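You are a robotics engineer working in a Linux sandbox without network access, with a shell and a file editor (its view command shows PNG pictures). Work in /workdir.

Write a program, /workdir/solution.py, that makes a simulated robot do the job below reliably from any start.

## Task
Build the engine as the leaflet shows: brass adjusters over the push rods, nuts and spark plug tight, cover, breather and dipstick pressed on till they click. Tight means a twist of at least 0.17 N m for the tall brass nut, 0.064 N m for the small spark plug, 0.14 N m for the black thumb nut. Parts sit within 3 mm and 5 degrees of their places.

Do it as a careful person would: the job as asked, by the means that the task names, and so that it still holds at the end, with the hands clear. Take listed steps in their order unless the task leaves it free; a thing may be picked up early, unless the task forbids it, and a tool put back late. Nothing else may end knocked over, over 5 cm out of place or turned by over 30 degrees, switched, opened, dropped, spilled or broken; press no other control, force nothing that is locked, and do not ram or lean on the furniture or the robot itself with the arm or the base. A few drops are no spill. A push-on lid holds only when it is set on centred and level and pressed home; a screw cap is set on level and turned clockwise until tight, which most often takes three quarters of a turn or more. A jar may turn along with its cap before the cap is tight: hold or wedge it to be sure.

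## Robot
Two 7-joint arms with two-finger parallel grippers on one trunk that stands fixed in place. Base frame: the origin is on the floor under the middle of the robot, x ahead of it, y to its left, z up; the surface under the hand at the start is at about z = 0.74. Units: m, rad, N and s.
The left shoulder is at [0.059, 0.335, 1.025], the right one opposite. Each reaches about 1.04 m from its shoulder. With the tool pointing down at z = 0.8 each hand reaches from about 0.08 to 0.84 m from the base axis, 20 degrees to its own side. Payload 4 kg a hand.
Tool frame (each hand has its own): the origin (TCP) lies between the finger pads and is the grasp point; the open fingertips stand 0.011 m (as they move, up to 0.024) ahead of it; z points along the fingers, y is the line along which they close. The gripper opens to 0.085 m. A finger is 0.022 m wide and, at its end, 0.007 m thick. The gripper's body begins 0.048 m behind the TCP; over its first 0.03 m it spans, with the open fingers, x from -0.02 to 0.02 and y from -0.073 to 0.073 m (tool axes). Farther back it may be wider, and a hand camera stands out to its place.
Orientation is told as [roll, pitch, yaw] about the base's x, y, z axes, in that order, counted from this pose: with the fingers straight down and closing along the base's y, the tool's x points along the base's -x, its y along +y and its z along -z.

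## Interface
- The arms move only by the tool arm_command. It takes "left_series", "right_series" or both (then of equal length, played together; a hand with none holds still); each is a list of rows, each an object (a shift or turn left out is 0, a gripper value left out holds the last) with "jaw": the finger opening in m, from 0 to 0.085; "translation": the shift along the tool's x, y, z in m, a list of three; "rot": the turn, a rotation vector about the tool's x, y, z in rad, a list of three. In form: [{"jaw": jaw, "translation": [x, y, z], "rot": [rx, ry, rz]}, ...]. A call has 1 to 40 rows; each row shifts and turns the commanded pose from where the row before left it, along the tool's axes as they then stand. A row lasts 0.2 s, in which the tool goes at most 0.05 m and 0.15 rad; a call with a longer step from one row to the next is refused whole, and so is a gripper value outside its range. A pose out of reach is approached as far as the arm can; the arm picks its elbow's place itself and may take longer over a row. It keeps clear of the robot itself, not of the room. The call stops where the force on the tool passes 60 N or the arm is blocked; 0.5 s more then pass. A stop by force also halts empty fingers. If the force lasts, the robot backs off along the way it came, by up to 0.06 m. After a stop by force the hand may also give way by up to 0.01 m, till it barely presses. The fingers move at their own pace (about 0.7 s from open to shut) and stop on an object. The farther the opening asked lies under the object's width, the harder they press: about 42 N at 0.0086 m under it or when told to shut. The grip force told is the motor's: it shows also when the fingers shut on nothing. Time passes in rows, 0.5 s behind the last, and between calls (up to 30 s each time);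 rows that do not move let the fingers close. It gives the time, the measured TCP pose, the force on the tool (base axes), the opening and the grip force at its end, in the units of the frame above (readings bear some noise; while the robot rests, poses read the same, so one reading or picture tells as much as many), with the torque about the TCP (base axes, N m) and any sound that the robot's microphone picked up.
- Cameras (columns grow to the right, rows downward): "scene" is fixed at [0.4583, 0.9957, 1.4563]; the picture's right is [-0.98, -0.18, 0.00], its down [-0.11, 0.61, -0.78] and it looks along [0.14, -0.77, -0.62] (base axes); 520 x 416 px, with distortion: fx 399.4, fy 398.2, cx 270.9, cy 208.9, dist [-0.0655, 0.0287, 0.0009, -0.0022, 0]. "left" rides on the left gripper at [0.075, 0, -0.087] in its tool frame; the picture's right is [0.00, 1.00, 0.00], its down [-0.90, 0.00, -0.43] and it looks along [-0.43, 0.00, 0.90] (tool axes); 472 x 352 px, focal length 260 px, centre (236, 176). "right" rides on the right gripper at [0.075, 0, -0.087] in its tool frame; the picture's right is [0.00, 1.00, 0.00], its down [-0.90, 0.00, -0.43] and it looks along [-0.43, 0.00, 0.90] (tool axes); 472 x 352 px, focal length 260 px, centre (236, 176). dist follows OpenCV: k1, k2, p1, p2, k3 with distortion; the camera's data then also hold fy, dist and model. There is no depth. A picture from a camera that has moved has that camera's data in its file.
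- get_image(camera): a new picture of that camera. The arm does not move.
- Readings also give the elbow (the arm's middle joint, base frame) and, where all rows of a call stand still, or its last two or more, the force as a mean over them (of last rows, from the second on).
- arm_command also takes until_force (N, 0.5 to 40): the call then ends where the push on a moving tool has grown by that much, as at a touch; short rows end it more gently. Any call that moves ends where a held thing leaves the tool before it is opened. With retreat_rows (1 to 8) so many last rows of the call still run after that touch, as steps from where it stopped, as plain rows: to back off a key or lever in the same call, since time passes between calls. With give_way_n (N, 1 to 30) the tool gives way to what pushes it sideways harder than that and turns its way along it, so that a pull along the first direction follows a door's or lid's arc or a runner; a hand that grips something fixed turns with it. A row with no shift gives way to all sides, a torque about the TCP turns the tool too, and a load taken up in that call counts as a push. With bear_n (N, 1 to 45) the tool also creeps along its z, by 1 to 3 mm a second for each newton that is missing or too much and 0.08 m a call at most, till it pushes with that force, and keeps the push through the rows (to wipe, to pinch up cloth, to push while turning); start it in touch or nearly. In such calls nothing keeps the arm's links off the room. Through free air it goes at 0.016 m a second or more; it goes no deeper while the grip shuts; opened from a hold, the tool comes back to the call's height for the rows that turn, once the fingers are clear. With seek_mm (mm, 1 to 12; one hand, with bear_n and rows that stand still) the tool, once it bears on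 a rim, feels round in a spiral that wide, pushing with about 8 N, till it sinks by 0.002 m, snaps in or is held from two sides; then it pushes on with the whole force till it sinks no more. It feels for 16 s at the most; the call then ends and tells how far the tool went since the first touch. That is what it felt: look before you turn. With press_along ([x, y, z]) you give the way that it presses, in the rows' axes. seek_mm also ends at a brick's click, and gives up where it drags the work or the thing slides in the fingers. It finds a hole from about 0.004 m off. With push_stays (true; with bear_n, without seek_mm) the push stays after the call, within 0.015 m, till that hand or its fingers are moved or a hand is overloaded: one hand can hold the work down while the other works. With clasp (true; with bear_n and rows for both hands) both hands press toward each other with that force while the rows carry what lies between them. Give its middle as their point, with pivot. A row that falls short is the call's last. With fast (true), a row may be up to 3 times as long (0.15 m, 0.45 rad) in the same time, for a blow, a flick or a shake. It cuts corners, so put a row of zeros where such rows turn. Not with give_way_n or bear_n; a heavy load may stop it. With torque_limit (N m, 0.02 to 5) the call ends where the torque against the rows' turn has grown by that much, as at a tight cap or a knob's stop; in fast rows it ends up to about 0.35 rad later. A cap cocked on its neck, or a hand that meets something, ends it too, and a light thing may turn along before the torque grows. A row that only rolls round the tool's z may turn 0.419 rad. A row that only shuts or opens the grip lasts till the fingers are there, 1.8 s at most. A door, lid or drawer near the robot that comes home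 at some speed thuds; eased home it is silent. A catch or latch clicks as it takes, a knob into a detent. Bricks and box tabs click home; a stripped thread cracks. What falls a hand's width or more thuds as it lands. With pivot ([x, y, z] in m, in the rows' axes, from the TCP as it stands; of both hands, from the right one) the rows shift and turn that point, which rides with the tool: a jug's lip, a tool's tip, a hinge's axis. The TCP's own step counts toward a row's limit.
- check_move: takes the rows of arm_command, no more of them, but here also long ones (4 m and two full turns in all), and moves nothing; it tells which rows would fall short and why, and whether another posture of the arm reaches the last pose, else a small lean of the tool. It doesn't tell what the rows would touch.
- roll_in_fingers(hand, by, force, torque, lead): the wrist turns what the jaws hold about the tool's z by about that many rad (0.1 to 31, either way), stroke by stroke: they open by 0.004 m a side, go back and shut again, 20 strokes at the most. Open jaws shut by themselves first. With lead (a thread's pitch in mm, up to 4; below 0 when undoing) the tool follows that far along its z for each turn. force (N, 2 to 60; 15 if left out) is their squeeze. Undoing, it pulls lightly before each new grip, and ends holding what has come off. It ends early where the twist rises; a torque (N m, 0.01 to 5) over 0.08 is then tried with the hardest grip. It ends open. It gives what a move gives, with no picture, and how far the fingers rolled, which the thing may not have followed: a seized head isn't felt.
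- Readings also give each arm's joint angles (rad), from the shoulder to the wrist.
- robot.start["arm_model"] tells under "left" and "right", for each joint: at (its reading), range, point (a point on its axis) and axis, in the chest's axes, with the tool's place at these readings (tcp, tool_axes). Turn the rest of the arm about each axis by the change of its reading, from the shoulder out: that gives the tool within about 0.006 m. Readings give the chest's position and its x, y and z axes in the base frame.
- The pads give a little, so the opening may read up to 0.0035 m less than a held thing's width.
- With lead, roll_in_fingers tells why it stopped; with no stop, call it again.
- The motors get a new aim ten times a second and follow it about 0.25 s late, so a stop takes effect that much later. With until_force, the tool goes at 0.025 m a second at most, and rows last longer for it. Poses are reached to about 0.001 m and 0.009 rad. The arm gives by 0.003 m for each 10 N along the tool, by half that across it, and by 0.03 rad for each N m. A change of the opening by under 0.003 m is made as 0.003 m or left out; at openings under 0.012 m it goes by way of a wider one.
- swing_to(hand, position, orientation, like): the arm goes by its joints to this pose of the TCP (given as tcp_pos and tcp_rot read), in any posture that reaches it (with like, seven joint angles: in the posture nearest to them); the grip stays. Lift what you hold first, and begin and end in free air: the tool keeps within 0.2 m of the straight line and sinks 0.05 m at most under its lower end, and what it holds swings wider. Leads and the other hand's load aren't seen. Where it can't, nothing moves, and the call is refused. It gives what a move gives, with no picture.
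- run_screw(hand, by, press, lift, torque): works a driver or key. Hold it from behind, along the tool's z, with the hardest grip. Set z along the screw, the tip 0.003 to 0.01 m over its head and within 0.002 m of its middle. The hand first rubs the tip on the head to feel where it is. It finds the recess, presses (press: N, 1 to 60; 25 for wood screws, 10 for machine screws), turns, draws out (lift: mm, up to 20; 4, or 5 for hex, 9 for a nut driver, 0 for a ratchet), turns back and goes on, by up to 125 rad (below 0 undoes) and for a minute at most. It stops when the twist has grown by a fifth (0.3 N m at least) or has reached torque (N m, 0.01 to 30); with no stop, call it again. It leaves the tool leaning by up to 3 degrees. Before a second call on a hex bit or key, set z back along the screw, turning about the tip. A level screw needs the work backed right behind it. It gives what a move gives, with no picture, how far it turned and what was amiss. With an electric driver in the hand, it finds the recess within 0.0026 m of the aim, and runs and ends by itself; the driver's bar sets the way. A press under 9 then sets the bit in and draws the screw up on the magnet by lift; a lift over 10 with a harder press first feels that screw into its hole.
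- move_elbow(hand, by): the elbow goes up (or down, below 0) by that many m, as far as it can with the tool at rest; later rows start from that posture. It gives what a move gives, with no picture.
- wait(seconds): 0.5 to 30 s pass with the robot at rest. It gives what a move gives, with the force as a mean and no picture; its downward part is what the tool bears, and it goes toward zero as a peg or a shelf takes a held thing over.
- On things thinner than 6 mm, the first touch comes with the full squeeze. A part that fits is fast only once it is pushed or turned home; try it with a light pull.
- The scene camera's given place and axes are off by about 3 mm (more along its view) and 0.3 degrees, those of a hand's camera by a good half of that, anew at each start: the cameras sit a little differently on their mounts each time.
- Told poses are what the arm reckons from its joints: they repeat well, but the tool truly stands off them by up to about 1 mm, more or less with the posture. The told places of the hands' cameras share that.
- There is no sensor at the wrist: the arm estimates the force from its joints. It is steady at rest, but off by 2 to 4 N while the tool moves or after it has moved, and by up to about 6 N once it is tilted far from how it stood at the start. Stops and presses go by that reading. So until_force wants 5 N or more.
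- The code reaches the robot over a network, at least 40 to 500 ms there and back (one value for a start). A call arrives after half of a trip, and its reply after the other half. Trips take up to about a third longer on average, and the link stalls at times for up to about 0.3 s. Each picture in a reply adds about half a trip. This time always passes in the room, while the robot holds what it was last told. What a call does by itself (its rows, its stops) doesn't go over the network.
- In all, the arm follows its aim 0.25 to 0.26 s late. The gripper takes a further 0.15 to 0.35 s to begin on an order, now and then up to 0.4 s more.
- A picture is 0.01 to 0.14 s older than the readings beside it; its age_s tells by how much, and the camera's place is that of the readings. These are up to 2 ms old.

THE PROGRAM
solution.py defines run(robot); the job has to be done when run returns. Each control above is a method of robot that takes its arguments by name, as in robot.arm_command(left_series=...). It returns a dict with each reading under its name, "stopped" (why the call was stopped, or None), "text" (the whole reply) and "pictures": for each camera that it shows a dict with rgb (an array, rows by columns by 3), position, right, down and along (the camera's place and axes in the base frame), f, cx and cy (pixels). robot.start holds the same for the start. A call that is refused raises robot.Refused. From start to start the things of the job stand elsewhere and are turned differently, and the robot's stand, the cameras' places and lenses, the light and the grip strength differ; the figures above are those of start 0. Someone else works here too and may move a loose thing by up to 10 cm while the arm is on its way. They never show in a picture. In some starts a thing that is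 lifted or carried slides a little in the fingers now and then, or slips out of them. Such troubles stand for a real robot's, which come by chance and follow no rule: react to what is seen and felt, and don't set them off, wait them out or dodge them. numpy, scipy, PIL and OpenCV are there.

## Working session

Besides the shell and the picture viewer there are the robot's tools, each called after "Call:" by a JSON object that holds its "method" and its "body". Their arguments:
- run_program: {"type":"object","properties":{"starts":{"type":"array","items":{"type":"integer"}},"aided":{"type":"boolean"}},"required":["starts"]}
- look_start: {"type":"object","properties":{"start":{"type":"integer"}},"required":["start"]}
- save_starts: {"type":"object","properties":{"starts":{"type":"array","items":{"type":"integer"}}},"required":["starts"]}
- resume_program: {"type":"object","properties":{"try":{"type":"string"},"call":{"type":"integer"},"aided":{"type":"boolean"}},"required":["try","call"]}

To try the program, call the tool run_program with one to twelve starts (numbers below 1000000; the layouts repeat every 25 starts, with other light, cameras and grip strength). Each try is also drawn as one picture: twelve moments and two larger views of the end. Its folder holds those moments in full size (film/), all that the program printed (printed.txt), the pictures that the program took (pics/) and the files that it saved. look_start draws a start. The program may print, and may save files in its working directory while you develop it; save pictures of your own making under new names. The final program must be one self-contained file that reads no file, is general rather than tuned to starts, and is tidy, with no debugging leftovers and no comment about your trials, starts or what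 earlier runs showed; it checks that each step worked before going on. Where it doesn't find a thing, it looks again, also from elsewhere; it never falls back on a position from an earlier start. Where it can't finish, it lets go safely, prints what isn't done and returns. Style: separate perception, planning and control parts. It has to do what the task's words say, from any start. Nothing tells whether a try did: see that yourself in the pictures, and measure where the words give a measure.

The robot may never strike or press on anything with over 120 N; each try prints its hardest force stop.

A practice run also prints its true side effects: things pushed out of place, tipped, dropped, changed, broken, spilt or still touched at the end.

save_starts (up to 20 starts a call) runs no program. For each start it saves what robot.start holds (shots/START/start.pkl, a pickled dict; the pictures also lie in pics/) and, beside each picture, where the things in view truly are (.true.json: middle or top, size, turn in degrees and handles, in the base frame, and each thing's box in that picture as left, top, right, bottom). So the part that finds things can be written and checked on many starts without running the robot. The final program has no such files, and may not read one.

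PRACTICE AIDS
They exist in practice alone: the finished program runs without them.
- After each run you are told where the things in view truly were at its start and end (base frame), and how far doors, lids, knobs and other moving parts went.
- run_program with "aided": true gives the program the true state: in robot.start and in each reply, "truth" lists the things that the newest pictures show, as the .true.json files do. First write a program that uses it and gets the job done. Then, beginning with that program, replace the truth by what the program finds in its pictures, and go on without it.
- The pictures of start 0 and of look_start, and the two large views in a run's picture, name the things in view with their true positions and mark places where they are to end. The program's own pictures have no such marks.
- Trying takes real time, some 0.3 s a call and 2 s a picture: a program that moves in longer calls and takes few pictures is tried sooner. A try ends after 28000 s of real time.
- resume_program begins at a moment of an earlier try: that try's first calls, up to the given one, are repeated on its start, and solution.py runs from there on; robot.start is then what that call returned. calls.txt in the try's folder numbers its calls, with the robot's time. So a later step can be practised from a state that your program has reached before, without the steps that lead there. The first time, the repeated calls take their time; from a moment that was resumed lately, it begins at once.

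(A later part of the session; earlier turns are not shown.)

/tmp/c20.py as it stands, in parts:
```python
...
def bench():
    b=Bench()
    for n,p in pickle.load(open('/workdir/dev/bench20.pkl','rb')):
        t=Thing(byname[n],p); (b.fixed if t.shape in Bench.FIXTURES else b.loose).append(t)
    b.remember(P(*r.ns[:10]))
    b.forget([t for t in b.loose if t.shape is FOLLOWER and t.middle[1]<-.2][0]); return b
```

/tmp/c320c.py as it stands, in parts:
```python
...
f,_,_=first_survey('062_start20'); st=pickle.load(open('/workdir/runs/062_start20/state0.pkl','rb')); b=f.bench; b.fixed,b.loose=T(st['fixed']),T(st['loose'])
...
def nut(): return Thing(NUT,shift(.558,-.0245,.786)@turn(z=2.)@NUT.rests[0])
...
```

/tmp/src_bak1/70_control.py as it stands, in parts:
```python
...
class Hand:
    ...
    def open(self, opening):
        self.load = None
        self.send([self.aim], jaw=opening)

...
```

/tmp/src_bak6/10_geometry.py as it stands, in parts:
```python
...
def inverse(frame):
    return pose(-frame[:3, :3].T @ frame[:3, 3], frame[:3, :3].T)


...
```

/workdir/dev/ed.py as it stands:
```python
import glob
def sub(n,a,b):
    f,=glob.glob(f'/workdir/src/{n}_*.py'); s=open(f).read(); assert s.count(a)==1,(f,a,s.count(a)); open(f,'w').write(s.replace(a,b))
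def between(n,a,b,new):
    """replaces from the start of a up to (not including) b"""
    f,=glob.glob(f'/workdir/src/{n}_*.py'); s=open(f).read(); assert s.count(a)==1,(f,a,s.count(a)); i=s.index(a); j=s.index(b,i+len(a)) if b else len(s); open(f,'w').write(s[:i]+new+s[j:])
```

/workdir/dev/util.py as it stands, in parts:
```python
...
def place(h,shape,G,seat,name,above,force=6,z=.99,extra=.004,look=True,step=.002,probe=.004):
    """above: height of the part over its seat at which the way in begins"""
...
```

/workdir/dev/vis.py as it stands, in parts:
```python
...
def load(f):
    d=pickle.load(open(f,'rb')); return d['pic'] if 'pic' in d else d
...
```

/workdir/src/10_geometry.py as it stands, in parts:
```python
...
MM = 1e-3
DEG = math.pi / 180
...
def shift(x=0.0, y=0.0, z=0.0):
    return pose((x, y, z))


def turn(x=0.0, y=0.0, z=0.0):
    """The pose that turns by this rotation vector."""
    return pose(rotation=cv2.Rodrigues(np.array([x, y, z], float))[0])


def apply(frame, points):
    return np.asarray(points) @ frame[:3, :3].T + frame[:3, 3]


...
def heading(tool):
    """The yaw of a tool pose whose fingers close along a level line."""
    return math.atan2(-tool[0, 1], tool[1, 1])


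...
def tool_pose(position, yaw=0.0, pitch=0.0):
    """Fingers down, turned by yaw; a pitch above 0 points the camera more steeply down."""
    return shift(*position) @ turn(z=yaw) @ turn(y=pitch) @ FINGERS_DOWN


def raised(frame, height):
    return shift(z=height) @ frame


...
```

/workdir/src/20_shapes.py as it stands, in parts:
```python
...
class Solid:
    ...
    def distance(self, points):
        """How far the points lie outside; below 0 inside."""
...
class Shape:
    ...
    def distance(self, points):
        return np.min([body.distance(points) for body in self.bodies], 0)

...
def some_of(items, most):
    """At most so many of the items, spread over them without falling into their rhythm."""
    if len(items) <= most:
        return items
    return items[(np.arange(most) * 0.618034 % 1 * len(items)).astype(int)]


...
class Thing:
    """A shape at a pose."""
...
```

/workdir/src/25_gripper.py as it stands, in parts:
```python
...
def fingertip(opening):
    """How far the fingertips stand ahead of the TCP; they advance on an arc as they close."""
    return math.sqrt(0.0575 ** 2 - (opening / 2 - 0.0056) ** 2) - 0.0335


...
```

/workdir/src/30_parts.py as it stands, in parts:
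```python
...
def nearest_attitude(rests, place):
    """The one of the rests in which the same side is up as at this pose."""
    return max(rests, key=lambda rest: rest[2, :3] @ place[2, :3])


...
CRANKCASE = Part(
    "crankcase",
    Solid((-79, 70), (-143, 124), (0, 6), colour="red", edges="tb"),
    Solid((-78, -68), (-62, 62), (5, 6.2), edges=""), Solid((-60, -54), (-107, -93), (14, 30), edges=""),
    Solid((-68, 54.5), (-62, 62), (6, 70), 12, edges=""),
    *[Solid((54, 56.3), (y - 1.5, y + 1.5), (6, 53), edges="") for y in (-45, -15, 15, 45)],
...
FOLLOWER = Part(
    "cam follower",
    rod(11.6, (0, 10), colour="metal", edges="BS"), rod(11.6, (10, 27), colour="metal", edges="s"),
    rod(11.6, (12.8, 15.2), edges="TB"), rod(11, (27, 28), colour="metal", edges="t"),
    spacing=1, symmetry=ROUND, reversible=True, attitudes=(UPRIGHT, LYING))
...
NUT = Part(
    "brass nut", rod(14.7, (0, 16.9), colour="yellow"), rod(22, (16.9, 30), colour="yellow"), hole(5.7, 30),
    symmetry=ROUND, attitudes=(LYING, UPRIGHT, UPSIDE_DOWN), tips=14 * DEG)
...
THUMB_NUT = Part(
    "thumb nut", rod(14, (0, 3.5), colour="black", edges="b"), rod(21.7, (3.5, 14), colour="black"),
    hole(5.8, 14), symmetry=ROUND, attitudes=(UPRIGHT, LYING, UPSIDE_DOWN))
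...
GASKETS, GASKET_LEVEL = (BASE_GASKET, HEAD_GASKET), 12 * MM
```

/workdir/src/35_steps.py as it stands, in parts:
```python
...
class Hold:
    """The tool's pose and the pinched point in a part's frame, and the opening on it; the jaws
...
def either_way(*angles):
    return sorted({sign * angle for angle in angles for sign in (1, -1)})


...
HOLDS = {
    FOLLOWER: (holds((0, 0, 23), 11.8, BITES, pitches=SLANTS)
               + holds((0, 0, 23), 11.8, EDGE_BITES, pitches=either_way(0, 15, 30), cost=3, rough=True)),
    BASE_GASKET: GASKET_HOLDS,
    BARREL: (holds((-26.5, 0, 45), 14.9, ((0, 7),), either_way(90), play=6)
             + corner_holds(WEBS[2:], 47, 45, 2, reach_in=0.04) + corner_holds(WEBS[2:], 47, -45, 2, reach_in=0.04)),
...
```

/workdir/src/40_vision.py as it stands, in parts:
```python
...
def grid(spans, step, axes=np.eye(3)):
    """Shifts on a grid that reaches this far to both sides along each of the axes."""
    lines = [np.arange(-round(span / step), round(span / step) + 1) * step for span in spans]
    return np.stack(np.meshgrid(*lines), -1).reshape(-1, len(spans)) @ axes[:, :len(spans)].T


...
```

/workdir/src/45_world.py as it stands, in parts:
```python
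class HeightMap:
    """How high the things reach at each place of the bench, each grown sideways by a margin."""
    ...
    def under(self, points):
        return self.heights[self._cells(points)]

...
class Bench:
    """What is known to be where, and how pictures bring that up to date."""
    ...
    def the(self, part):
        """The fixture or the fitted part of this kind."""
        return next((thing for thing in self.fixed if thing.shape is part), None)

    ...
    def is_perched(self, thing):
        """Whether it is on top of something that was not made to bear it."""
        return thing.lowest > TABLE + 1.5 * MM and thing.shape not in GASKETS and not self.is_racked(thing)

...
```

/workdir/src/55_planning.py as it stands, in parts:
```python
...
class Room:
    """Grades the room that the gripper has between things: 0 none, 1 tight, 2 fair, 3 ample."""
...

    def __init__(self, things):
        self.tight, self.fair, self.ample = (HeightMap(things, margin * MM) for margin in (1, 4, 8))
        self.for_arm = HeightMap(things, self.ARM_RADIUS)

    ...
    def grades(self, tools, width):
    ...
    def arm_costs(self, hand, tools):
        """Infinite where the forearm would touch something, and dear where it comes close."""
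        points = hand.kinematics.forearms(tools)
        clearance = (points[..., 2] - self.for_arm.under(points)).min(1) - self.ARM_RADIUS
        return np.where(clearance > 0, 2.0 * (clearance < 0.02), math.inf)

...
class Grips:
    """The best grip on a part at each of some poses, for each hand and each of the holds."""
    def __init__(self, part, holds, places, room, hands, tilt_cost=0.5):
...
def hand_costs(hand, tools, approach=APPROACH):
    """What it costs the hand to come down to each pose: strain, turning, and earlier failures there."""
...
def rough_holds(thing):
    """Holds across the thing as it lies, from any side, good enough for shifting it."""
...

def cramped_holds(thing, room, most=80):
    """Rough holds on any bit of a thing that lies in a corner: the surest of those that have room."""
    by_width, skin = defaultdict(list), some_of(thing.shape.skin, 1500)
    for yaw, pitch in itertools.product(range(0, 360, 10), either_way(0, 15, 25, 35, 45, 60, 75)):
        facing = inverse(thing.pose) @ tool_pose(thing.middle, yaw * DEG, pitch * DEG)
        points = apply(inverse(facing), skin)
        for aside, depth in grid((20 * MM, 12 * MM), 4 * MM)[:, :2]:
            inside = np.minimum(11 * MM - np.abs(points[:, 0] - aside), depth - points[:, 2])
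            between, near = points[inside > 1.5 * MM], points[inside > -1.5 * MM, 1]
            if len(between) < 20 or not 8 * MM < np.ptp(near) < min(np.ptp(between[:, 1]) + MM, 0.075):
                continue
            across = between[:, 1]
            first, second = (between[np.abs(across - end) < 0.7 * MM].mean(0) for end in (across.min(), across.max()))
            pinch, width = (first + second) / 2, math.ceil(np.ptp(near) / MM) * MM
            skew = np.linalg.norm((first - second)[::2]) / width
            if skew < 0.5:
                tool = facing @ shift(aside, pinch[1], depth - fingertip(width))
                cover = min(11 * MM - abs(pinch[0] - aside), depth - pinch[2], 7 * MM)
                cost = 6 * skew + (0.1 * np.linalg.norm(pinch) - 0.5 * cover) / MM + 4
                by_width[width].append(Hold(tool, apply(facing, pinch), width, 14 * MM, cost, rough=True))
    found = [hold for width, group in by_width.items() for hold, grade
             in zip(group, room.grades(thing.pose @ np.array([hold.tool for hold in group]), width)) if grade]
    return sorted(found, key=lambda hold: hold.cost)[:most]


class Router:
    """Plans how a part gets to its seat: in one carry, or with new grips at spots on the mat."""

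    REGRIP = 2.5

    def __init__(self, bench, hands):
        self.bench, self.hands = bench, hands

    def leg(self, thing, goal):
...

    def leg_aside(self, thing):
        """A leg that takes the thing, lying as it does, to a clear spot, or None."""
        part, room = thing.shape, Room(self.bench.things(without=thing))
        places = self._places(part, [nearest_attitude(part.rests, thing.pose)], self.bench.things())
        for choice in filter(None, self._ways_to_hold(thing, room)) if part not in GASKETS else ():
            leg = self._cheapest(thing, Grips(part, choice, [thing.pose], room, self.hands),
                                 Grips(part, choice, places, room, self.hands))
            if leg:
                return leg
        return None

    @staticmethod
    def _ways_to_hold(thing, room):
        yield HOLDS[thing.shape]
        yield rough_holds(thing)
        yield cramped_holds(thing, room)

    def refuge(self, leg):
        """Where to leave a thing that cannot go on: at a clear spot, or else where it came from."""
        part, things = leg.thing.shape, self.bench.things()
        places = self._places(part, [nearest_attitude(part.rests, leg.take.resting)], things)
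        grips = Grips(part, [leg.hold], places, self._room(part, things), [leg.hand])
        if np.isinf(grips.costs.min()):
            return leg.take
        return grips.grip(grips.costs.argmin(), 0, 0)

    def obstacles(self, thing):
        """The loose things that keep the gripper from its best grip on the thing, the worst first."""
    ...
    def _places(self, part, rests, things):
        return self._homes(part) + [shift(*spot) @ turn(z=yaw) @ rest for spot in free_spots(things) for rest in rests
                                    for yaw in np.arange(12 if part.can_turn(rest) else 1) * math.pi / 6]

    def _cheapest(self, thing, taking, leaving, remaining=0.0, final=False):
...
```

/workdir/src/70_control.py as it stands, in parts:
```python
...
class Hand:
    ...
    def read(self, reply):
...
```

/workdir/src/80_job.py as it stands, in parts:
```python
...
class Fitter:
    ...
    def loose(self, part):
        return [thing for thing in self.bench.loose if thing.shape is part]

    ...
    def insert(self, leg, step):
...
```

```bash
cd /workdir; export OMP_NUM_THREADS=1; python3 - <<'EOF'
import sys; sys.path.insert(0,'dev')
from ed import *
s=open('src/55_planning.py').read()
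a=s.index('def cramped_holds'); e=s.index('class Router:')
s=s[:a]+'''def pinch_hold(points, facing, aside, depth):
    """A rough hold on a part's points, which are given in the axes of facing, with the pads' middle
    this far aside and their tips this deep. None unless both pads would meet it squarely."""
    inside = np.minimum(11 * MM - np.abs(points[:, 0] - aside), depth - points[:, 2])
    between, near = points[inside > 1.5 * MM], points[inside > -1.5 * MM, 1]
    across = between[:, 1]
    if len(between) < 20 or not 8 * MM < np.ptp(near) < min(np.ptp(across) + MM, 0.075):
        return None
    first, second = (between[np.abs(across - end) < 0.7 * MM].mean(0) for end in (across.min(), across.max()))
    pinch, width = (first + second) / 2, math.ceil(np.ptp(near) / MM) * MM
    skew = np.linalg.norm((first - second)[::2]) / width
    cover = min(11 * MM - abs(pinch[0] - aside), depth - pinch[2], 7 * MM)
    cost = 4 + 6 * skew + (0.1 * np.linalg.norm(pinch) - 0.5 * cover) / MM
    tool = facing @ shift(aside, pinch[1], depth - fingertip(width))
    return Hold(tool, apply(facing, pinch), width, 6 * MM, cost, rough=True) if skew < 0.5 else None


def cramped_holds(thing, room, hands, most=60):
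    """Holds on any bit of a thing that lies in a corner: the surest that have room and are within reach."""
    by_width, skin, found = defaultdict(list), some_of(thing.shape.skin, 1500), []
    for yaw, pitch in itertools.product(range(0, 360, 10), either_way(0, 8, 15, 25, 35, 45, 55, 65, 75)):
        facing = inverse(thing.pose) @ tool_pose(thing.middle, yaw * DEG, pitch * DEG)
        points = apply(inverse(facing), skin)
        for hold in filter(None, (pinch_hold(points, facing, *bite[:2]) for bite in grid((0.02, 0.012), 4 * MM))):
            by_width[hold.width].append(hold)
    for width, group in by_width.items():
        tools = thing.pose @ np.array([hold.tool for hold in group])
        in_reach = np.isfinite([hand_costs(hand, tools) + room.arm_costs(hand, tools) for hand in hands]).any(0)
        found += itertools.compress(group, in_reach & (room.grades(tools, width) > 0))
    return sorted(found, key=lambda hold: hold.cost)[:most]


'''+s[e:]
open('src/55_planning.py','w').write(s)
sub(55,'''    def __init__(self, things):
        self.tight, self.fair, self.ample = (HeightMap(things, margin * MM) for margin in (1, 4, 8))
''','''    def __init__(self, things, margins=(1, 4, 8)):
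        self.tight, self.fair, self.ample = (HeightMap(things, margin * MM) for margin in margins)
''')
s=open('src/55_planning.py').read()
a=s.index('    def leg_aside'); e=s.index('    def refuge')
s=s[:a]+'''    def leg_aside(self, thing):
        """A leg that takes the thing, lying as it does, to a clear spot, or None."""
        part = thing.shape
        places = self._places(part, [nearest_attitude(part.rests, thing.pose)], self.bench.things())
        for choice, room in self._ways_to_shift(thing) if part not in GASKETS else ():
            leg = choice and self._cheapest(thing, Grips(part, choice, [thing.pose], room, self.hands),
                                            Grips(part, choice, places, room, self.hands))
            if leg:
                return leg
        return None

    def _ways_to_shift(self, thing):
        """Holds on the thing, each lot with the room that it needs, from the surest to the last resort."""
        things = self.bench.things(without=thing)
        room = Room(things)
        yield HOLDS[thing.shape], room
        yield rough_holds(thing), room
        if self.bench.is_perched(thing) or not self.obstacles(thing):
            room = Room(things, margins=(1, 1, 4))
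            yield HOLDS[thing.shape] + cramped_holds(thing, room, self.hands), room

'''+s[e:]
open('src/55_planning.py','w').write(s)
EOF
cat > /tmp/c320d.py <<'EOF'
__name__='x'; exec(open('/tmp/c320c.py').read())
import sys
def desc(l):
    if not l: return None
    T=l.take.place@l.hold.tool; return '%s c%.1f hc%.1f w%.0f open%.0f yaw %.0f z-axis %s pinch %s'%(l.hand.side,l.cost,l.hold.cost,l.hold.width*1e3,l.take.opening*1e3,heading(T)/DEG,T[:3,2]*100,l.hold.point*1e3)
full=list(b.fixed); bare=[x for x in b.fixed if x.shape in Bench.FIXTURES]; E=b.the(CRANKCASE).pose
if sys.argv[1]=='0':
  t=Thing(NUT,pickle.load(open('/tmp/nut.pkl','rb'))); b.loose.append(t)
  for dz in (0,-2.5*MM):
    t.pose=raised(t.pose,dz); t0=time.time(); print(desc(f.router.leg_aside(t)),time.time()-t0)
  b.loose.remove(t); b.fixed=bare
  t=Thing(FOLLOWER,shift(.538,.071,.82)@turn(z=-15*DEG)@FOLLOWER.rests[1]); b.loose.append(t); print(desc(f.router.leg_aside(t))); b.loose.remove(t)
rng=np.random.default_rng(1); used=[]; _c=cramped_holds
def cramped_holds(*a): used.append(1); return _c(*a)
cases=[(FOLLOWER,1,bare,46),(FOLLOWER,1,bare,80),(NUT,0,full,46),(NUT,0,full,165),(NUT,0,full,6),(THUMB_NUT,0,full,46)]
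for part,k,fx,z in cases[int(sys.argv[1])::2]:
    b.fixed=fx; H=HeightMap(fx,MM); res=[]
    while len(res)<8:
        p=apply(E,np.array([rng.uniform(-79,70),rng.uniform(-143,124),z])*MM)
        if abs(H.under(p)-p[2])>1.5*MM: continue
        t=Thing(part,shift(*p)@turn(z=rng.uniform(0,7))@part.rests[k]); pts=apply(raised(t.pose,MM),part.skin)
        if min(o.distance(pts).min() for o in fx)<0: continue
        b.loose.append(t); used.clear(); l=f.router.leg_aside(t); b.loose.remove(t); res.append('-' if not l else 'c' if used else 'o')
    print(part.name,z,''.join(res),flush=True)
EOF
(timeout 170 python3 /tmp/c320d.py 1 > /tmp/a.txt 2>&1 &); timeout 170 python3 /tmp/c320d.py 0 2>&1 | tail; cat /tmp/a.txt | tail
```

```text
left c3.8 hc0.3 w22 open27 yaw 62 z-axis [ 29.5  34.6 -89.1] pinch [ 0.  0. 24.] 3.152547597885132
left c4.8 hc1.3 w22 open27 yaw 62 z-axis [ 29.5  34.6 -89.1] pinch [ 0.  0. 24.] 2.860799551010132
right c5.4 hc4.5 w13 open19 yaw 180 z-axis [ 13.9  -0.  -99. ] pinch [ 1.6 -0.2 26.6]
cam follower 46 oo-occoo
brass nut 46 ooccoocc
brass nut 6 oocooooo
cam follower 80 oooo-cco
brass nut 165 co-ocooc
thumb nut 46 cccococo
```

```bash
cd /workdir && wc -l src/* solution.py && grep -n "DOUBTFUL\|SURE\|FAINT\|is_perched" src/*
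```

```text
   125 src/10_geometry.py
   245 src/20_shapes.py
    41 src/25_gripper.py
   174 src/30_parts.py
   119 src/35_steps.py
   382 src/40_vision.py
   260 src/45_world.py
    89 src/50_kinematics.py
   404 src/55_planning.py
   222 src/70_control.py
   426 src/80_job.py
  2439 solution.py
  4926 total
src/45_world.py:51:    PLAIN, SURE, DOUBTFUL, FAINT = 0.63, 0.55, 0.4, 0.33  # scores of sightings
src/45_world.py:83:    def is_perched(self, thing):
src/45_world.py:103:                if count and worth > self.FAINT and not self._overlaps(thing):
src/45_world.py:116:            return [(self._credit(part, one) + (-bonus if self.is_perched(Thing(part, one.pose)) else bonus), one)
src/45_world.py:128:        count -= sum(rank > self.SURE + 0.15 for rank, _ in ranked)
src/45_world.py:153:        trusted = thorough and sighting.score > self.SURE
src/45_world.py:186:    def review(self, thing, pictures, reach=6 * MM, either_way=False, least=DOUBTFUL):
src/45_world.py:217:        least = self.SURE if racked else self.DOUBTFUL
src/45_world.py:243:        return sighting.score > self.SURE
src/55_planning.py:240:        if self.bench.is_perched(thing) or not self.obstacles(thing):
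src/80_job.py:216:        least = Bench.SURE if thing.shape is PUSH_ROD else Bench.DOUBTFUL  # any bright edge resembles a rod
src/80_job.py:280:            is_there = self.bench.review(thing, [picture], 3 * MM, least=Bench.FAINT)
```

```bash
cd /workdir && cat src/45_world*
```

```text
class HeightMap:
    """How high the things reach at each place of the bench, each grown sideways by a margin."""

    CORNER, EXTENT = np.array([0.1, -0.8]), np.array([1.0, 1.7])

    def __init__(self, things, margin, floor=TABLE):
        self.cell = max(margin / 4, MM)
        self.heights = np.full((self.EXTENT / self.cell).astype(int), floor, np.float32)
        for thing in things:
            points = apply(thing.pose, thing.shape.skin)
            np.maximum.at(self.heights, self._cells(points), points[:, 2].astype(np.float32))
        size = 2 * round(margin / self.cell) + 1
        disc = cv2.getStructuringElement(cv2.MORPH_ELLIPSE if size > 3 else cv2.MORPH_RECT, (size, size))
        self.heights = cv2.dilate(self.heights, disc)

    def _cells(self, points):
        return tuple(np.clip(((points[..., axis] - self.CORNER[axis]) / self.cell).astype(np.int32),
                             0, self.heights.shape[axis] - 1) for axis in (0, 1))

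    def under(self, points):
        return self.heights[self._cells(points)]

    def clearance(self, frames, points):
        """For each of the frames, how far its points stay above the things."""
        frames = np.asarray(frames, np.float32).reshape(-1, 4, 4)
        least = [np.zeros(0)]
        for first in range(0, len(frames), 100):
            batch = frames[first:first + 100]
            placed = points.astype(np.float32) @ batch[:, :3, :3].transpose(0, 2, 1) + batch[:, None, :3, 3]
            least.append((placed[..., 2] - self.under(placed)).min(1))
        return np.concatenate(least)


@dataclass
class Area:
    """Where to search: this far to each side of a middle, and on things up to this height."""
    middle: np.ndarray
    spans: tuple
    height: float = 0.0


class Bench:
    """What is known to be where, and how pictures bring that up to date."""

    MAT = Area(np.array([0.61, 0.05]), (0.39, 0.68))
    FIXTURES = (CRANKCASE, LEAFLET, RACK, GASKET_REST)
    SEARCH_ORDER = (CRANKCASE, LEAFLET, RACK, *GASKETS, GASKET_REST, BARREL, HEAD, COVER, SPARK_PLUG, PUSH_ROD,
                    BREATHER, DIPSTICK, NUT, ROCKER, THUMB_NUT, FOLLOWER)
    PLAIN, SURE, DOUBTFUL, FAINT = 0.63, 0.55, 0.4, 0.33  # scores of sightings

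    def __init__(self):
        self.fixed, self.loose = [], []
        self.dismissed = []  # where things have been taken from, or were not borne out
        self.mirages = []  # sightings that a close look has just refuted
        self.at_first = View([])  # how the bench looked before the work began

    def things(self, without=None):
        return [thing for thing in self.fixed + self.loose if thing is not without]

    def the(self, part):
        """The fixture or the fitted part of this kind."""
        return next((thing for thing in self.fixed if thing.shape is part), None)

    def missing(self):
        """How many of each part are neither fitted nor known to lie somewhere."""
        return KIT - Counter(thing.shape for thing in self.things())

    def unmoved(self):
        """The things that are where they were at first."""
        return [thing for thing in self.things() if any(
            first.shape is thing.shape and gap(first.pose, thing.pose)[0] < 5 * MM for first in self.at_first.things)]

    def sockets(self, part):
        """The poses in which a part of this kind may stand in the rack."""
        rack = self.the(RACK)
        return [rack.pose @ socket for socket in RACKED[part][0]] if rack and part in RACKED else []

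    def is_racked(self, thing):
        return any(gap(socket, thing.pose)[0] < MM for socket in self.sockets(thing.shape))

    def is_perched(self, thing):
        """Whether it is on top of something that was not made to bear it."""
        return thing.lowest > TABLE + 1.5 * MM and thing.shape not in GASKETS and not self.is_racked(thing)

    def forget(self, thing):
        """Takes a loose thing off the list; sightings at its place count for less from now on."""
        self.loose.remove(thing)
        self.dismissed.append(Thing(thing.shape, thing.pose))

    # --- Finding things ---

    def search(self, pictures, area=MAT, thorough=False):
        """Adds what is missing, as far as the pictures show it in this area, and gives what it added.
        A thorough search takes in the fixtures' low parts too, and is slower to reject a sighting."""
        known = self.things()
        for part in self.SEARCH_ORDER:
            count = int(not self.the(part)) if part in self.FIXTURES else self.missing()[part]
            for sighting in self._sightings(part, count, pictures, area, thorough) if count else ():
                thing = Thing(part, sighting.pose)
                worth = sighting.score if thorough else self._credit(part, sighting)
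                if count and worth > self.FAINT and not self._overlaps(thing):
                    (self.fixed if part in self.FIXTURES else self.loose).append(thing)
                    count -= 1
        return [thing for thing in self.loose if thing not in known]

    def remember(self, pictures):
        """Keeps the first pictures, to tell a part that has fallen from what merely looks like one."""
        self.at_first = View(pictures, map(copy.copy, self.things()))

    def _sightings(self, part, count, pictures, area, thorough):
        """Sightings of the part, the best first; other attitudes than the usual one are tried at need."""
        def ranks(sightings, bonus):
            credible = (sighting for sighting in sightings if not self._is_mirage(part, sighting, thorough))
            return [(self._credit(part, one) + (-bonus if self.is_perched(Thing(part, one.pose)) else bonus), one)
                    for one in self._enough(part, count, credible)]

        things = self.things()
        view = View([picture.discounted(things) for picture in pictures], things)
        spots = self._spots(part, replace(area, height=max(area.height, 6 * MM * thorough)), things)
        rests = self._rests(part)
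        if self.sockets(part):
            usual = (View(pictures, things).best_for(part, socket).judge(part, socket) for socket in self.sockets(part))
        else:
            usual = view.search(part, rests.pop(0), spots, count + (50 if thorough else 20))
        ranked = ranks(usual, 0.15)
        count -= sum(rank > self.SURE + 0.15 for rank, _ in ranked)
        for rest in rests if count > 0 else ():
            ranked += ranks(view.search(part, rest, spots, count + 12), 0)
        return [sighting for _, sighting in sorted(ranked, key=lambda pair: -pair[0])]

    @staticmethod
    def _rests(part):
        return [raised(UPRIGHT, GASKET_LEVEL)] * (part in GASKETS) + part.rests

    def _enough(self, part, count, sightings):
        """The sightings up to where this many are plain and a few more have been compared."""
        taken = []
        for sighting in sightings:
            taken.append(sighting)
            if len(taken) > count + 2 and sum(self._credit(part, one) > self.PLAIN for one in taken) >= count:
                break
        return taken

    def _is_mirage(self, part, sighting, thorough):
        """Whether the sighting is impossible or refuted, or showed at first too, when all such parts were elsewhere."""
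        seen = Thing(part, sighting.pose)
        if self._overlaps(seen) or any(map(seen.is_like, self.mirages)):
            return True
        parts = [thing for thing in self.at_first.things if thing.shape in KIT]
        all_seen = 0 < sum(thing.shape is part for thing in parts) == KIT[part]
        trusted = thorough and sighting.score > self.SURE
        if trusted or not all_seen or any(thing.distance(seen.middle) < 0.01 for thing in parts):
            return False
        before = self.at_first.best_for(part, sighting.pose).settle(part, sighting.pose, 2 * MM, 0.05)
        return before.score > 0.6 * sighting.score

    def _credit(self, part, sighting):
        return sighting.score - 0.15 * sum(map(Thing(part, sighting.pose).is_like, self.dismissed))

    def _spots(self, part, area, things):
        """Places in the area where the part could lie between the things, or on their flat tops."""
        spots = np.array([*area.middle[:2], TABLE]) + grid(area.spans, np.clip(part.radius / 7, 2.5 * MM, 12 * MM))
        tops = HeightMap([thing for thing in things if part not in self.FIXTURES
                          and (thing.shape is not GASKET_REST or part not in GASKETS)], MM)
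        spots[:, 2] = tops.under(spots)
        on_mat = (np.abs(spots[:, :2] - self.MAT.middle) <= self.MAT.spans).all(1)
        flat = np.ptp(tops.under(spots[:, None] + grid((4 * MM, 4 * MM), 4 * MM)), axis=1) < MM
        spots = spots[on_mat & (spots[:, 2] < TABLE + area.height + MM) & (flat | (spots[:, 2] < TABLE + 0.01))]
        leaflet = self.the(LEAFLET)
        return spots[leaflet.distance(spots) > 8 * MM] if leaflet else spots

    def _overlaps(self, thing):
        points = apply(raised(thing.pose, MM), some_of(thing.shape.skin, 200))
        others = self.loose if self.is_racked(thing) else self.things()
        return any(np.mean(other.distance(points) < 0) > 0.2 for other in others)

    # --- Keeping track of things ---

    def in_view(self, picture, share=0.8):
        """The loose things of which the picture should show this much."""
        return [thing for thing in self.loose
                if picture.share_of(thing.shape, thing.pose, self.things(without=thing)) > share]

    def review(self, thing, pictures, reach=6 * MM, either_way=False, least=DOUBTFUL):
        """Corrects the pose of a loose thing if the pictures show it within reach, and then gives the
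        sighting. What stands in the rack is mostly hidden by it, and is left for the fingers to confirm."""
        part, view = thing.shape, View(pictures, self.things(without=thing))
        if self.is_racked(thing):
            self.refine(thing, pictures)
            return view.judge(part, thing.pose)
        if either_way:
            sighting = view.identify(part, thing.pose, reach)
        else:
            sighting = view.settle(part, thing.pose, reach, reach / part.radius)
        if sighting.score < least:
            return None
        thing.pose = sighting.pose
        return sighting

    def reconsider(self, thing, pictures):
        """Works out anew, from pictures of several sides, how a thing lies that may have fallen.
        True if they bear it out; otherwise it is forgotten."""
        self.loose.remove(thing)
        part, things = thing.shape, self.things()
        rough, view = View([picture.discounted(things) for picture in pictures], things), View(pictures, things)
        spots = self._spots(part, Area(thing.middle, (0.01 + part.radius / 2,) * 2, thing.lowest - TABLE), things)
        places = [thing.pose] + [sighting.pose for rest in self._rests(part)
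                                 for sighting in rough.search(part, rest, spots, 3)
                                 if not self._overlaps(Thing(part, sighting.pose))]
        best = max((view.judge(part, place) for place in places), key=lambda sighting: sighting.score)
        propped = view.settle_freely(part, best.pose)
        racked = self.is_racked(Thing(part, best.pose))
        if propped.score > best.score + 0.06 and not racked:
            best = propped
        least = self.SURE if racked else self.DOUBTFUL
        if best.score > least and not self._is_mirage(part, best, thorough=True):
            thing.pose = best.pose
            self.loose.append(thing)
        else:
            self.mirages.append(thing)
        return thing in self.loose

    def refine(self, thing, pictures):
        """Fits the pose of a thing to the pictures. What stands in the rack goes by the rack."""
        racked = list(filter(self.is_racked, self.loose))
        leader, riders = (self.the(RACK), racked) if thing in racked else (thing, [])
        view = View(pictures, self.things(without=leader))
        freedom = (3 * MM, 3 * MM, 0, 0, 0, 0.03 * leader.shape.can_turn(leader.pose))
        correction = view.fit(leader.shape, leader.pose, freedom) @ inverse(leader.pose)
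        for moved in (leader, *riders):
            moved.pose = correction @ moved.pose

    # --- The engine ---

    def locate_engine(self, pictures):
        """Corrects the engine's pose by close pictures. True if they bear it out."""
        engine = self.the(CRANKCASE)
        sighting = View(pictures, self.things(without=engine)).home_in(CRANKCASE, engine.pose, 12 * MM)
        engine.pose = sighting.pose
        self.refine(engine, pictures)
        return sighting.score > self.SURE

    def seat(self, step):
        return self.the(CRANKCASE).pose @ step.seat

    def drift(self, host, picture, others=()):
        """The small shift from where the host is held to be to where this picture shows it."""
        thing = self.the(host)
        view = View([picture], [*self.things(without=thing), *others])
        seen = view.fit(host, thing.pose, (0.7 * MM, 0.7 * MM, 0.3 * MM, 0, 0, 0.004))
        return seen @ inverse(thing.pose)

    def sight_at(self, part, places, pictures):
        """The best sighting of the part close to one of these poses on the engine."""
        view = View(pictures, self.things())
        freedom = (MM, MM, 2 * MM, 0.01, 0.01, 0.03 * part.can_turn(places[0]))
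        return max((view.judge(part, view.fit(part, place, freedom)) for place in places),
                   key=lambda sighting: sighting.score)
```

```bash
cd /workdir && cat src/80_job*
```

```text
# =============================================================================
# The job: looking, fetching, fitting and fastening, step by step.
# =============================================================================

class Fitter:
    """Builds the engine with both hands, one at a time."""

    SURVEY = {"right": ((0.44, -0.15), (0.44, -0.42), (0.72, -0.42), (0.72, -0.15)),
              "left": ((0.44, 0.3), (0.44, 0.52), (0.7, 0.52), (0.72, 0.3), (0.72, 0.08), (0.44, 0.08))}
    OUTLOOKS = ((180, 0), (90, 25), (270, 25))  # the tool's yaw and the slant of the view, in degrees
    CLOSE, NEARBY, OVERVIEW = 0.19, 0.3, 0.4  # distances to look from
    ROUNDS, SURVEYS = 20, 5  # at most, for one step

    def __init__(self, robot):
        self.sounds = []
        self.hands = [Hand(robot, side, self.sounds) for side in ("right", "left")]
        self.bench = Bench()
        self.router = Router(self.bench, self.hands)
        self.to_do = list(STEPS)
        self.outlooks = itertools.cycle(self.OUTLOOKS)
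        self.hand, self.leg = self.hands[0], None  # the hand that moved last, and the last carry
        self.delivered = None  # the step whose part was last let go in its place
        self.sought = Counter()  # what was still missing after the last survey
        self.surveys = 0  # how many the present step has taken
        self.first_survey = {}  # each hand's pictures
        self.screwed = Counter()  # how far each step's part has been turned

    def build(self):
        for hand in self.hands:
            with suppress(Trouble):
                hand.swing_home()
        self.get_acquainted()
        while self.to_do:
            self.fit(self.to_do[0])
            self.to_do.pop(0)

    def fit(self, step):
        """Carries out one step. Each round begins with a look at how the last one left things."""
        site, self.surveys = None, 0
        for _ in range(self.ROUNDS):
            try:
                self.put_back()
                if self.has_arrived(step, site):
                    return self.fasten(step)
                site = self.carry(step)
            except Trouble as trouble:
                print(f"{step.part.name}: {trouble}")
                site = site if trouble.site is None else trouble.site
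                if self.surveys >= self.SURVEYS and not self.loose(step.part):
                    break
        raise Trouble(f"the {step.part.name} could not be fitted")

    def has_arrived(self, step, site):
        """Whether the part, last let go at the site, is in its place. If that is in doubt, it is looked
        for elsewhere; a faint sighting in its place counts only when it turns up nowhere else."""
        delivered, faint, plain = self.delivered is step, step.shows - 0.07, step.shows + 0.07
        if delivered and self.is_in_place(step, site, step.shows):
            return True
        lost = not self.look_for(step.part, site)
        if lost and self.is_in_place(step, site, faint if delivered else plain):
            return True
        if lost or not self.loose(step.part):
            self.look_for_changes()
        return lost and not delivered and self.is_in_place(step, site, faint)

    def withdraw(self):
        """Puts down what is still held and takes both hands clear."""
        for action in (self.put_back, self.let_go, *(partial(self.park, hand) for hand in self.hands)):
            try:
                action()
            except Trouble as trouble:
                print(f"While withdrawing: {trouble}")

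    # --- Getting about ---

    def obstacles(self):
        """The known things. A part that is unaccounted for may be standing over its seat."""
        things = self.bench.things()
        for step in self.to_do[:1] if self.leg and not self.leg.hand.load else ():
            if self.bench.missing()[step.part]:
                things.append(Thing(step.part, raised(self.bench.seat(step), step.travel + step.way_in)))
        return things

    def travel(self, hand, goal, jaw=None):
        """Takes the hand over the things to the goal, once the other is out of the way."""
        for other in self.hands:
            if other is not hand:
                self.park(other)
        self.hand = hand
        self._fly(hand, goal, jaw)

    def park(self, hand):
        if gap(hand.aim, hand.kinematics.parking)[0] > 0.05:
            self._fly(hand, hand.kinematics.parking, None)

    def _fly(self, hand, goal, jaw):
        heights = HeightMap(self.obstacles(), TRAVEL_MARGIN, TRAVEL_FLOOR)
        points = [whole_gripper(opening)[::2] for opening in (hand.opening, jaw) if opening is not None]
        if hand.load:
            points.append(apply(hand.load.pose, some_of(hand.load.shape.skin, 600)))
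        points = np.vstack(points)
        clearance = heights.clearance(hand.aim, points)[0]
        if clearance < 0:
            hand.rise(TRAVEL_MARGIN - clearance)
        for bring_into_posture in (hand.lift_elbow, hand.swing_home):
            bring_into_posture()
            way = next(filter(hand.can_follow, ways_over(hand, goal, heights, points)), None)
            if way:
                return hand.follow(way, jaw)
        hand.failures.append(goal)
        raise Trouble(f"the {hand.side} arm finds no way there")

    # --- Looking ---

    def go_and_see(self, hands, target, distance, yaw, slant, of=None):
        """Brings one of the hands to where its camera shows the target, which may be part of a thing."""
        screens = self.bench.things(without=of)
        hand, tool = viewpoint(hands, self.obstacles(), screens, target, distance, yaw, slant)
        self.travel(hand, tool, FULLY_OPEN)
        return hand

    def survey(self):
        """Pictures of the whole bench, each time from another side. The first calibrate the cameras."""
        (yaw, slant), pictures = next(self.outlooks), []
        self.surveys += 1
        for hand in self.hands:
            shots, tools = [], []
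            for x, y in self.SURVEY[hand.side]:
                with suppress(Trouble):
                    self.go_and_see([hand], np.array([x, y, TABLE]), self.OVERVIEW, yaw * DEG, slant * DEG)
                    shots.append(hand.shot())
                    tools.append(hand.pose)
            if shots and not hand.camera.calibrated:
                hand.camera.calibrate(shots, tools)
            taken = [hand.camera.picture(shot, FULLY_OPEN) for shot in shots]
            self.first_survey.setdefault(hand, taken)
            pictures += taken
        return pictures

    def get_acquainted(self):
        """Finds the things, and the engine's exact place. Where that is not borne out, it begins anew."""
        bench, located = self.bench, False
        for _ in self.OUTLOOKS:
            if bench.missing():
                pictures = self.survey()
                bench.search(pictures, thorough=True)
                engine = bench.the(CRANKCASE)
                if engine and not located:
                    located = bench.locate_engine(self.look_round(engine, apply(engine.pose, 0.1 * UP), 0.24))
                if not located:
                    bench.fixed, bench.loose = [], []
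                bench.remember(pictures)
        if not located:
            raise Trouble("the crankcase is not to be seen")
        self.sought = bench.missing()

    def look_round(self, thing, target, distance):
        """Pictures of this point of the thing from three sides, as far as the arms get there."""
        pictures = []
        for yaw in (90, 180, 270):
            with suppress(Trouble):
                pictures.append(self.go_and_see(self.hands, target, distance, yaw * DEG, 30 * DEG, of=thing).picture())
        return pictures

    def look_for(self, part, site):
        """Looks for what has gone missing: round the site, and then all over the mat. The fixtures bear
        likenesses of many things, so the search is thorough only once that has failed. True if it turned up."""
        pictures = []
        self.bench.mirages.clear()
        for yaw, slant in self.OUTLOOKS if site is not None else ():
            if self.bench.missing() - self.sought:
                with suppress(Trouble):
                    spot = np.array([*site[:2], TABLE])
                    pictures.append(self.go_and_see(self.hands, spot, self.NEARBY, yaw * DEG, slant * DEG).picture())
                    self.take_stock(pictures, Area(spot, (0.15, 0.15)))
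        if self.bench.missing() - self.sought or not self.loose(part):
            self.take_stock(self.survey() + pictures, Bench.MAT, thorough=part in self.sought)
        lost, self.sought = self.bench.missing() - self.sought, self.bench.missing()
        return not lost

    def look_for_changes(self):
        """Takes the first survey's pictures again, and searches where they differ, on top of things too."""
        pictures = []
        for hand in self.hands:
            for before in self.first_survey[hand]:
                with suppress(Trouble):
                    self.travel(hand, before.gripper.pose, FULLY_OPEN)
                    pictures.append(hand.picture())
                    pictures[-1].compare_with(before, self.bench.unmoved())
        self.take_stock(pictures, replace(Bench.MAT, height=0.18), thorough=True)
        self.sought = self.bench.missing()

    def take_stock(self, pictures, area, thorough=False):
        """Forgets what the pictures no longer show, searches them for what is missing, and has a
        close look at what turns up."""
        bench = self.bench
        for thing in dict.fromkeys(thing for picture in pictures for thing in bench.in_view(picture)):
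            best = View(pictures, bench.things(without=thing)).best_for(thing.shape, thing.pose).pictures
            if not bench.review(thing, best):
                bench.forget(thing)
        for _ in range(3):
            if all([bench.reconsider(thing, self.look_round(thing, thing.middle, self.CLOSE + thing.shape.radius / 2))
                    for thing in bench.search(pictures, area, thorough)]):
                break

    def loose(self, part):
        return [thing for thing in self.bench.loose if thing.shape is part]

    def study(self, leg):
        """Takes close pictures of the leg's thing until it is clear how it lies, and corrects by them
        that thing and its neighbours."""
        thing, yaw, pictures = leg.thing, heading(leg.take.place @ leg.hold.tool), []
        distance = self.CLOSE + thing.shape.radius / 2
        least = Bench.SURE if thing.shape is PUSH_ROD else Bench.DOUBTFUL  # any bright edge resembles a rod
        for turned, slant in ((0, 15), (90, 35), (-90, 35)):
            self.go_and_see([leg.hand], thing.middle, distance, yaw + turned * DEG, slant * DEG, of=thing)
            pictures.append(leg.hand.picture())
            sighting = self.bench.review(thing, pictures, 10 * MM, either_way=True, least=least)
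            self.confirm(thing, sighting)
            if sighting.lead > 0.08:
                break
        for other in self.bench.in_view(pictures[0]):
            if other is not thing and other.distance(thing.middle) < thing.shape.radius + 0.05:
                self.bench.review(other, pictures[:1])
        return pictures

    def confirm(self, thing, is_there):
        if not is_there:
            self.bench.forget(thing)
            raise Trouble(f"the {thing.shape.name} is not where it was", thing.middle)

    # --- Carrying ---

    def carry(self, step):
        """Makes one carry toward the step's seat. Gives the place where the thing was left."""
        goal = raised(self.bench.seat(step), step.travel + step.drop)
        rough = self.choose(step.part, goal)
        thing, close_ups = rough.thing, self.study(rough)
        leg = self.leg_for(thing, step.part, goal)
        if not leg:
            raise Trouble(f"there is no room to grip the {thing.shape.name}")
        self.pick_up(leg, close_ups)
        if leg.final:
            self.insert(leg, step)
        else:
            self.set_down(leg, leg.leave)
        return leg.leave.place[:3, 3]

    def leg_for(self, thing, part, goal):
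        """A leg toward the goal if the thing is the wanted part, or else one aside, or None."""
        return thing.shape is part and self.router.leg(thing, goal) or self.router.leg_aside(thing)

    def choose(self, part, goal):
        """The best leg for any part of this kind, or else one that takes it or a neighbour into the open.
        What has fallen onto the engine goes first."""
        for thing in self.bench.loose:
            leg = thing.lowest > TABLE + 0.03 and self.leg_for(thing, part, goal)
            if leg:
                return leg
        legs = list(filter(None, (self.router.leg(thing, goal) for thing in self.loose(part))))
        if legs:
            return min(legs, key=lambda leg: leg.cost)
        for thing in self.loose(part):
            for other in (thing, *self.router.obstacles(thing)):
                leg = self.router.leg_aside(other)
                if leg:
                    return leg
        doubted = self.loose(part)
        for thing in doubted:
            self.bench.forget(thing)
        raise Trouble(f"no {part.name} is in sight and within reach", doubted[0].middle if doubted else goal[:3, 3])

    def pick_up(self, leg, close_ups):
        hand, thing, planned = leg.hand, leg.thing, leg.thing.pose
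        self.travel(hand, raised(leg.hold.entry(leg.take.place @ leg.hold.tool), APPROACH), leg.take.opening)
        picture = hand.picture()
        if thing in self.bench.in_view(picture, share=0.6):
            is_there = self.bench.review(thing, [picture], 3 * MM, least=Bench.FAINT)
            self.confirm(thing, is_there and gap(planned, thing.pose)[0] < 5 * MM)
            self.bench.refine(thing, [picture, *close_ups])
        leg.take.place = thing.pose @ inverse(planned) @ leg.take.place
        tool = leg.take.place @ leg.hold.tool
        hand.move(raised(leg.hold.entry(tool), APPROACH - 0.01))
        self.bench.forget(thing)
        self.leg, self.delivered = leg, None
        try:
            hand.grasp(thing.shape, leg.hold, tool)
        except Trouble:
            hand.failures.append(tool)
            hand.release(leg.hold, leg.take.opening)
            raise

    def set_down(self, leg, grip):
        hand, thing = leg.hand, leg.thing
        thing.pose, tool = grip.resting, grip.place @ inverse(hand.load.pose)
        depth = RACKED[thing.shape][1] if self.bench.is_racked(thing) else 0
        self.travel(hand, raised(tool, depth + 0.04))
        if depth:
            hand.ease_in(raised(tool, depth), depth, push=3 * MM)
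        else:
            hand.lower(raised(tool, -3 * MM), step=2 * MM)
        self.bench.loose.append(thing)
        hand.release(leg.hold, grip.opening)

    def put_back(self):
        """Puts down what is still in the fingers."""
        if self.leg and self.leg.hand.load:
            self.set_down(self.leg, self.router.refuge(self.leg))

    def let_go(self):
        """Lowers what is still in the fingers until it touches, and leaves it there."""
        if self.hand.load:
            self.hand.lower(at_height(self.hand.aim, TABLE), step=4 * MM)
            self.hand.release(self.leg.hold, self.leg.take.opening)

    # --- Fitting ---

    def insert(self, leg, step):
        hand, part = leg.hand, step.part
        room = Room(self.bench.things())
        goal = raised(leg.leave.place, -step.drop)
        hover = raised(goal, max(step.way_in, -room.tight.clearance(goal, part.skin)[0]) + 12 * MM)
        self.travel(hand, hover @ inverse(hand.load.pose))
        for _ in range(3):
            picture = self.check_load(leg)
            distance, angle = gap(hand.pose @ hand.load.pose, hover)
            if distance < 3 * MM and angle < 3 * DEG:
                break
            hand.move(hover @ inverse(hand.load.pose))
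        drop = np.clip(MM - room.headroom(goal @ inverse(hand.load.pose), leg.hold.width), 0, step.drop)
        held = Thing(part, picture.gripper.pose @ hand.load.pose)
        tool = self.bench.drift(step.host, picture, [held]) @ goal @ inverse(hand.load.pose)
        self.sounds.clear()
        self.screwed[step] = 0
        mouth = raised(tool, step.way_in)
        if step.shallow:
            mouth = hand.gauge(mouth)
        if not hand.ease_in(mouth, step.way_in - drop, push=0 if drop else 3 * MM):
            hand.failures.append(tool)
            raise Trouble(f"the {part.name} finds no way in")
        self.delivered = step
        hand.release(leg.hold, leg.leave.opening)

    def check_load(self, leg):
        """Takes a picture and learns from it how the load now sits in the fingers."""
        hand = leg.hand
        picture = hand.picture()
        sighting = sight_load(picture, hand.load)
        if sighting.edges < 0.15 or abs(hand.opening - leg.hold.width) > 2.5 * MM:
            hand.failures.append(leg.take.place @ leg.hold.tool)
            raise Trouble(f"the {hand.load.shape.name} does not sit in the fingers as it should")
        hand.load.pose = sighting.pose
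        return picture

    def is_in_place(self, step, site, least):
        """Whether a part that was let go at the site shows, with at least this score, on its seat or
        on its thread or catch. If it was felt into place, a look from where the hand is may do.
        Otherwise it takes three from aside, since from above an empty hole resembles a part in it."""
        part, seat, pictures = step.part, self.bench.seat(step), []
        if site is None or not self.bench.missing()[part] or math.dist(site[:2], seat[:2, 3]) > part.radius + 0.02:
            return False
        places = [raised(seat, height) for height in {0, step.travel / 2, step.travel}]
        top = apply(seat, UP * part.hull[:, 2].max())
        turns, needed = ((0, 120, 120, 120), 1) if self.delivered is step else ((120, 120, 120), 3)
        for turned in turns:
            if turned:
                self.go_and_see(self.hands, top, self.CLOSE, heading(self.hand.aim) + turned * DEG, 30 * DEG)
            picture = self.hand.picture()
            if picture.shows(top[None]).all():
                picture.stand_at(inverse(self.bench.drift(step.host, picture, [Thing(part, seat)])) @ picture.camera)
                pictures.append(picture)
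            if len(pictures) >= needed:
                sighting = self.bench.sight_at(part, places, pictures)
                distance, angle = min(gap(sighting.pose, place) for place in places)
                if sighting.score > least and sighting.colours > 0.6 and distance < 4 * MM and angle < 5 * DEG:
                    return True
        return False

    # --- Fastening ---

    def fasten(self, step):
        seat = self.bench.seat(step)
        if step.torque:
            self.screw_on(step, seat)
        elif step.travel:
            self.press_on(step, seat)
        self.bench.fixed.append(Thing(step.part, seat))

    def come_over(self, hand, tool, opening, thing, host):
        """Brings the hand over its pose at the thing, and gives that pose as a picture corrects it."""
        self.travel(hand, raised(tool, SHORT_APPROACH), opening)
        tool = pose(apply(self.bench.drift(host, hand.picture(), [thing]), tool[:3, 3]), tool[:3, :3])
        hand.move(raised(tool, SHORT_APPROACH - 5 * MM))
        return tool

    def screw_on(self, step, seat):
        def travel_left():
            return max(step.travel - self.screwed[step] * THREAD_PITCH / (2 * math.pi), 0)
        thing = Thing(step.part, raised(seat, travel_left()))
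        hand, tool, opening = screwing_grip(thing, seat, Room(self.bench.things()), self.hands)
        hand.lower(self.come_over(hand, tool, opening, thing, step.host), step=2.5 * MM)
        turned, tight = hand.screw(step.torque)
        self.screwed[step] += turned
        hand.rise(SHORT_APPROACH)
        if not tight or travel_left() > 2 * MM:
            raise Trouble(f"the {step.part.name} did not go tight on its seat", seat[:3, 3])

    def press_on(self, step, seat):
        if not self.hand.heard_click():
            thing = Thing(step.part, raised(seat, step.travel))
            hand, tool = pressing_pose(thing, Room(self.bench.things()), self.hands)
            hand.lower(raised(self.come_over(hand, tool, 0.0, thing, step.host), -6 * MM))
            hand.press()
        if not self.hand.heard_click():
            raise Trouble(f"the {step.part.name} did not click", seat[:3, 3])


def run(robot):
    fitter = Fitter(robot)
    try:
        fitter.build()
    except Exception as trouble:  # whatever ends the work, the hands still have to let go and get clear
        print(f"Stopped: {trouble}. Not done: {', '.join(step.part.name for step in fitter.to_do)}.")
    fitter.withdraw()
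```

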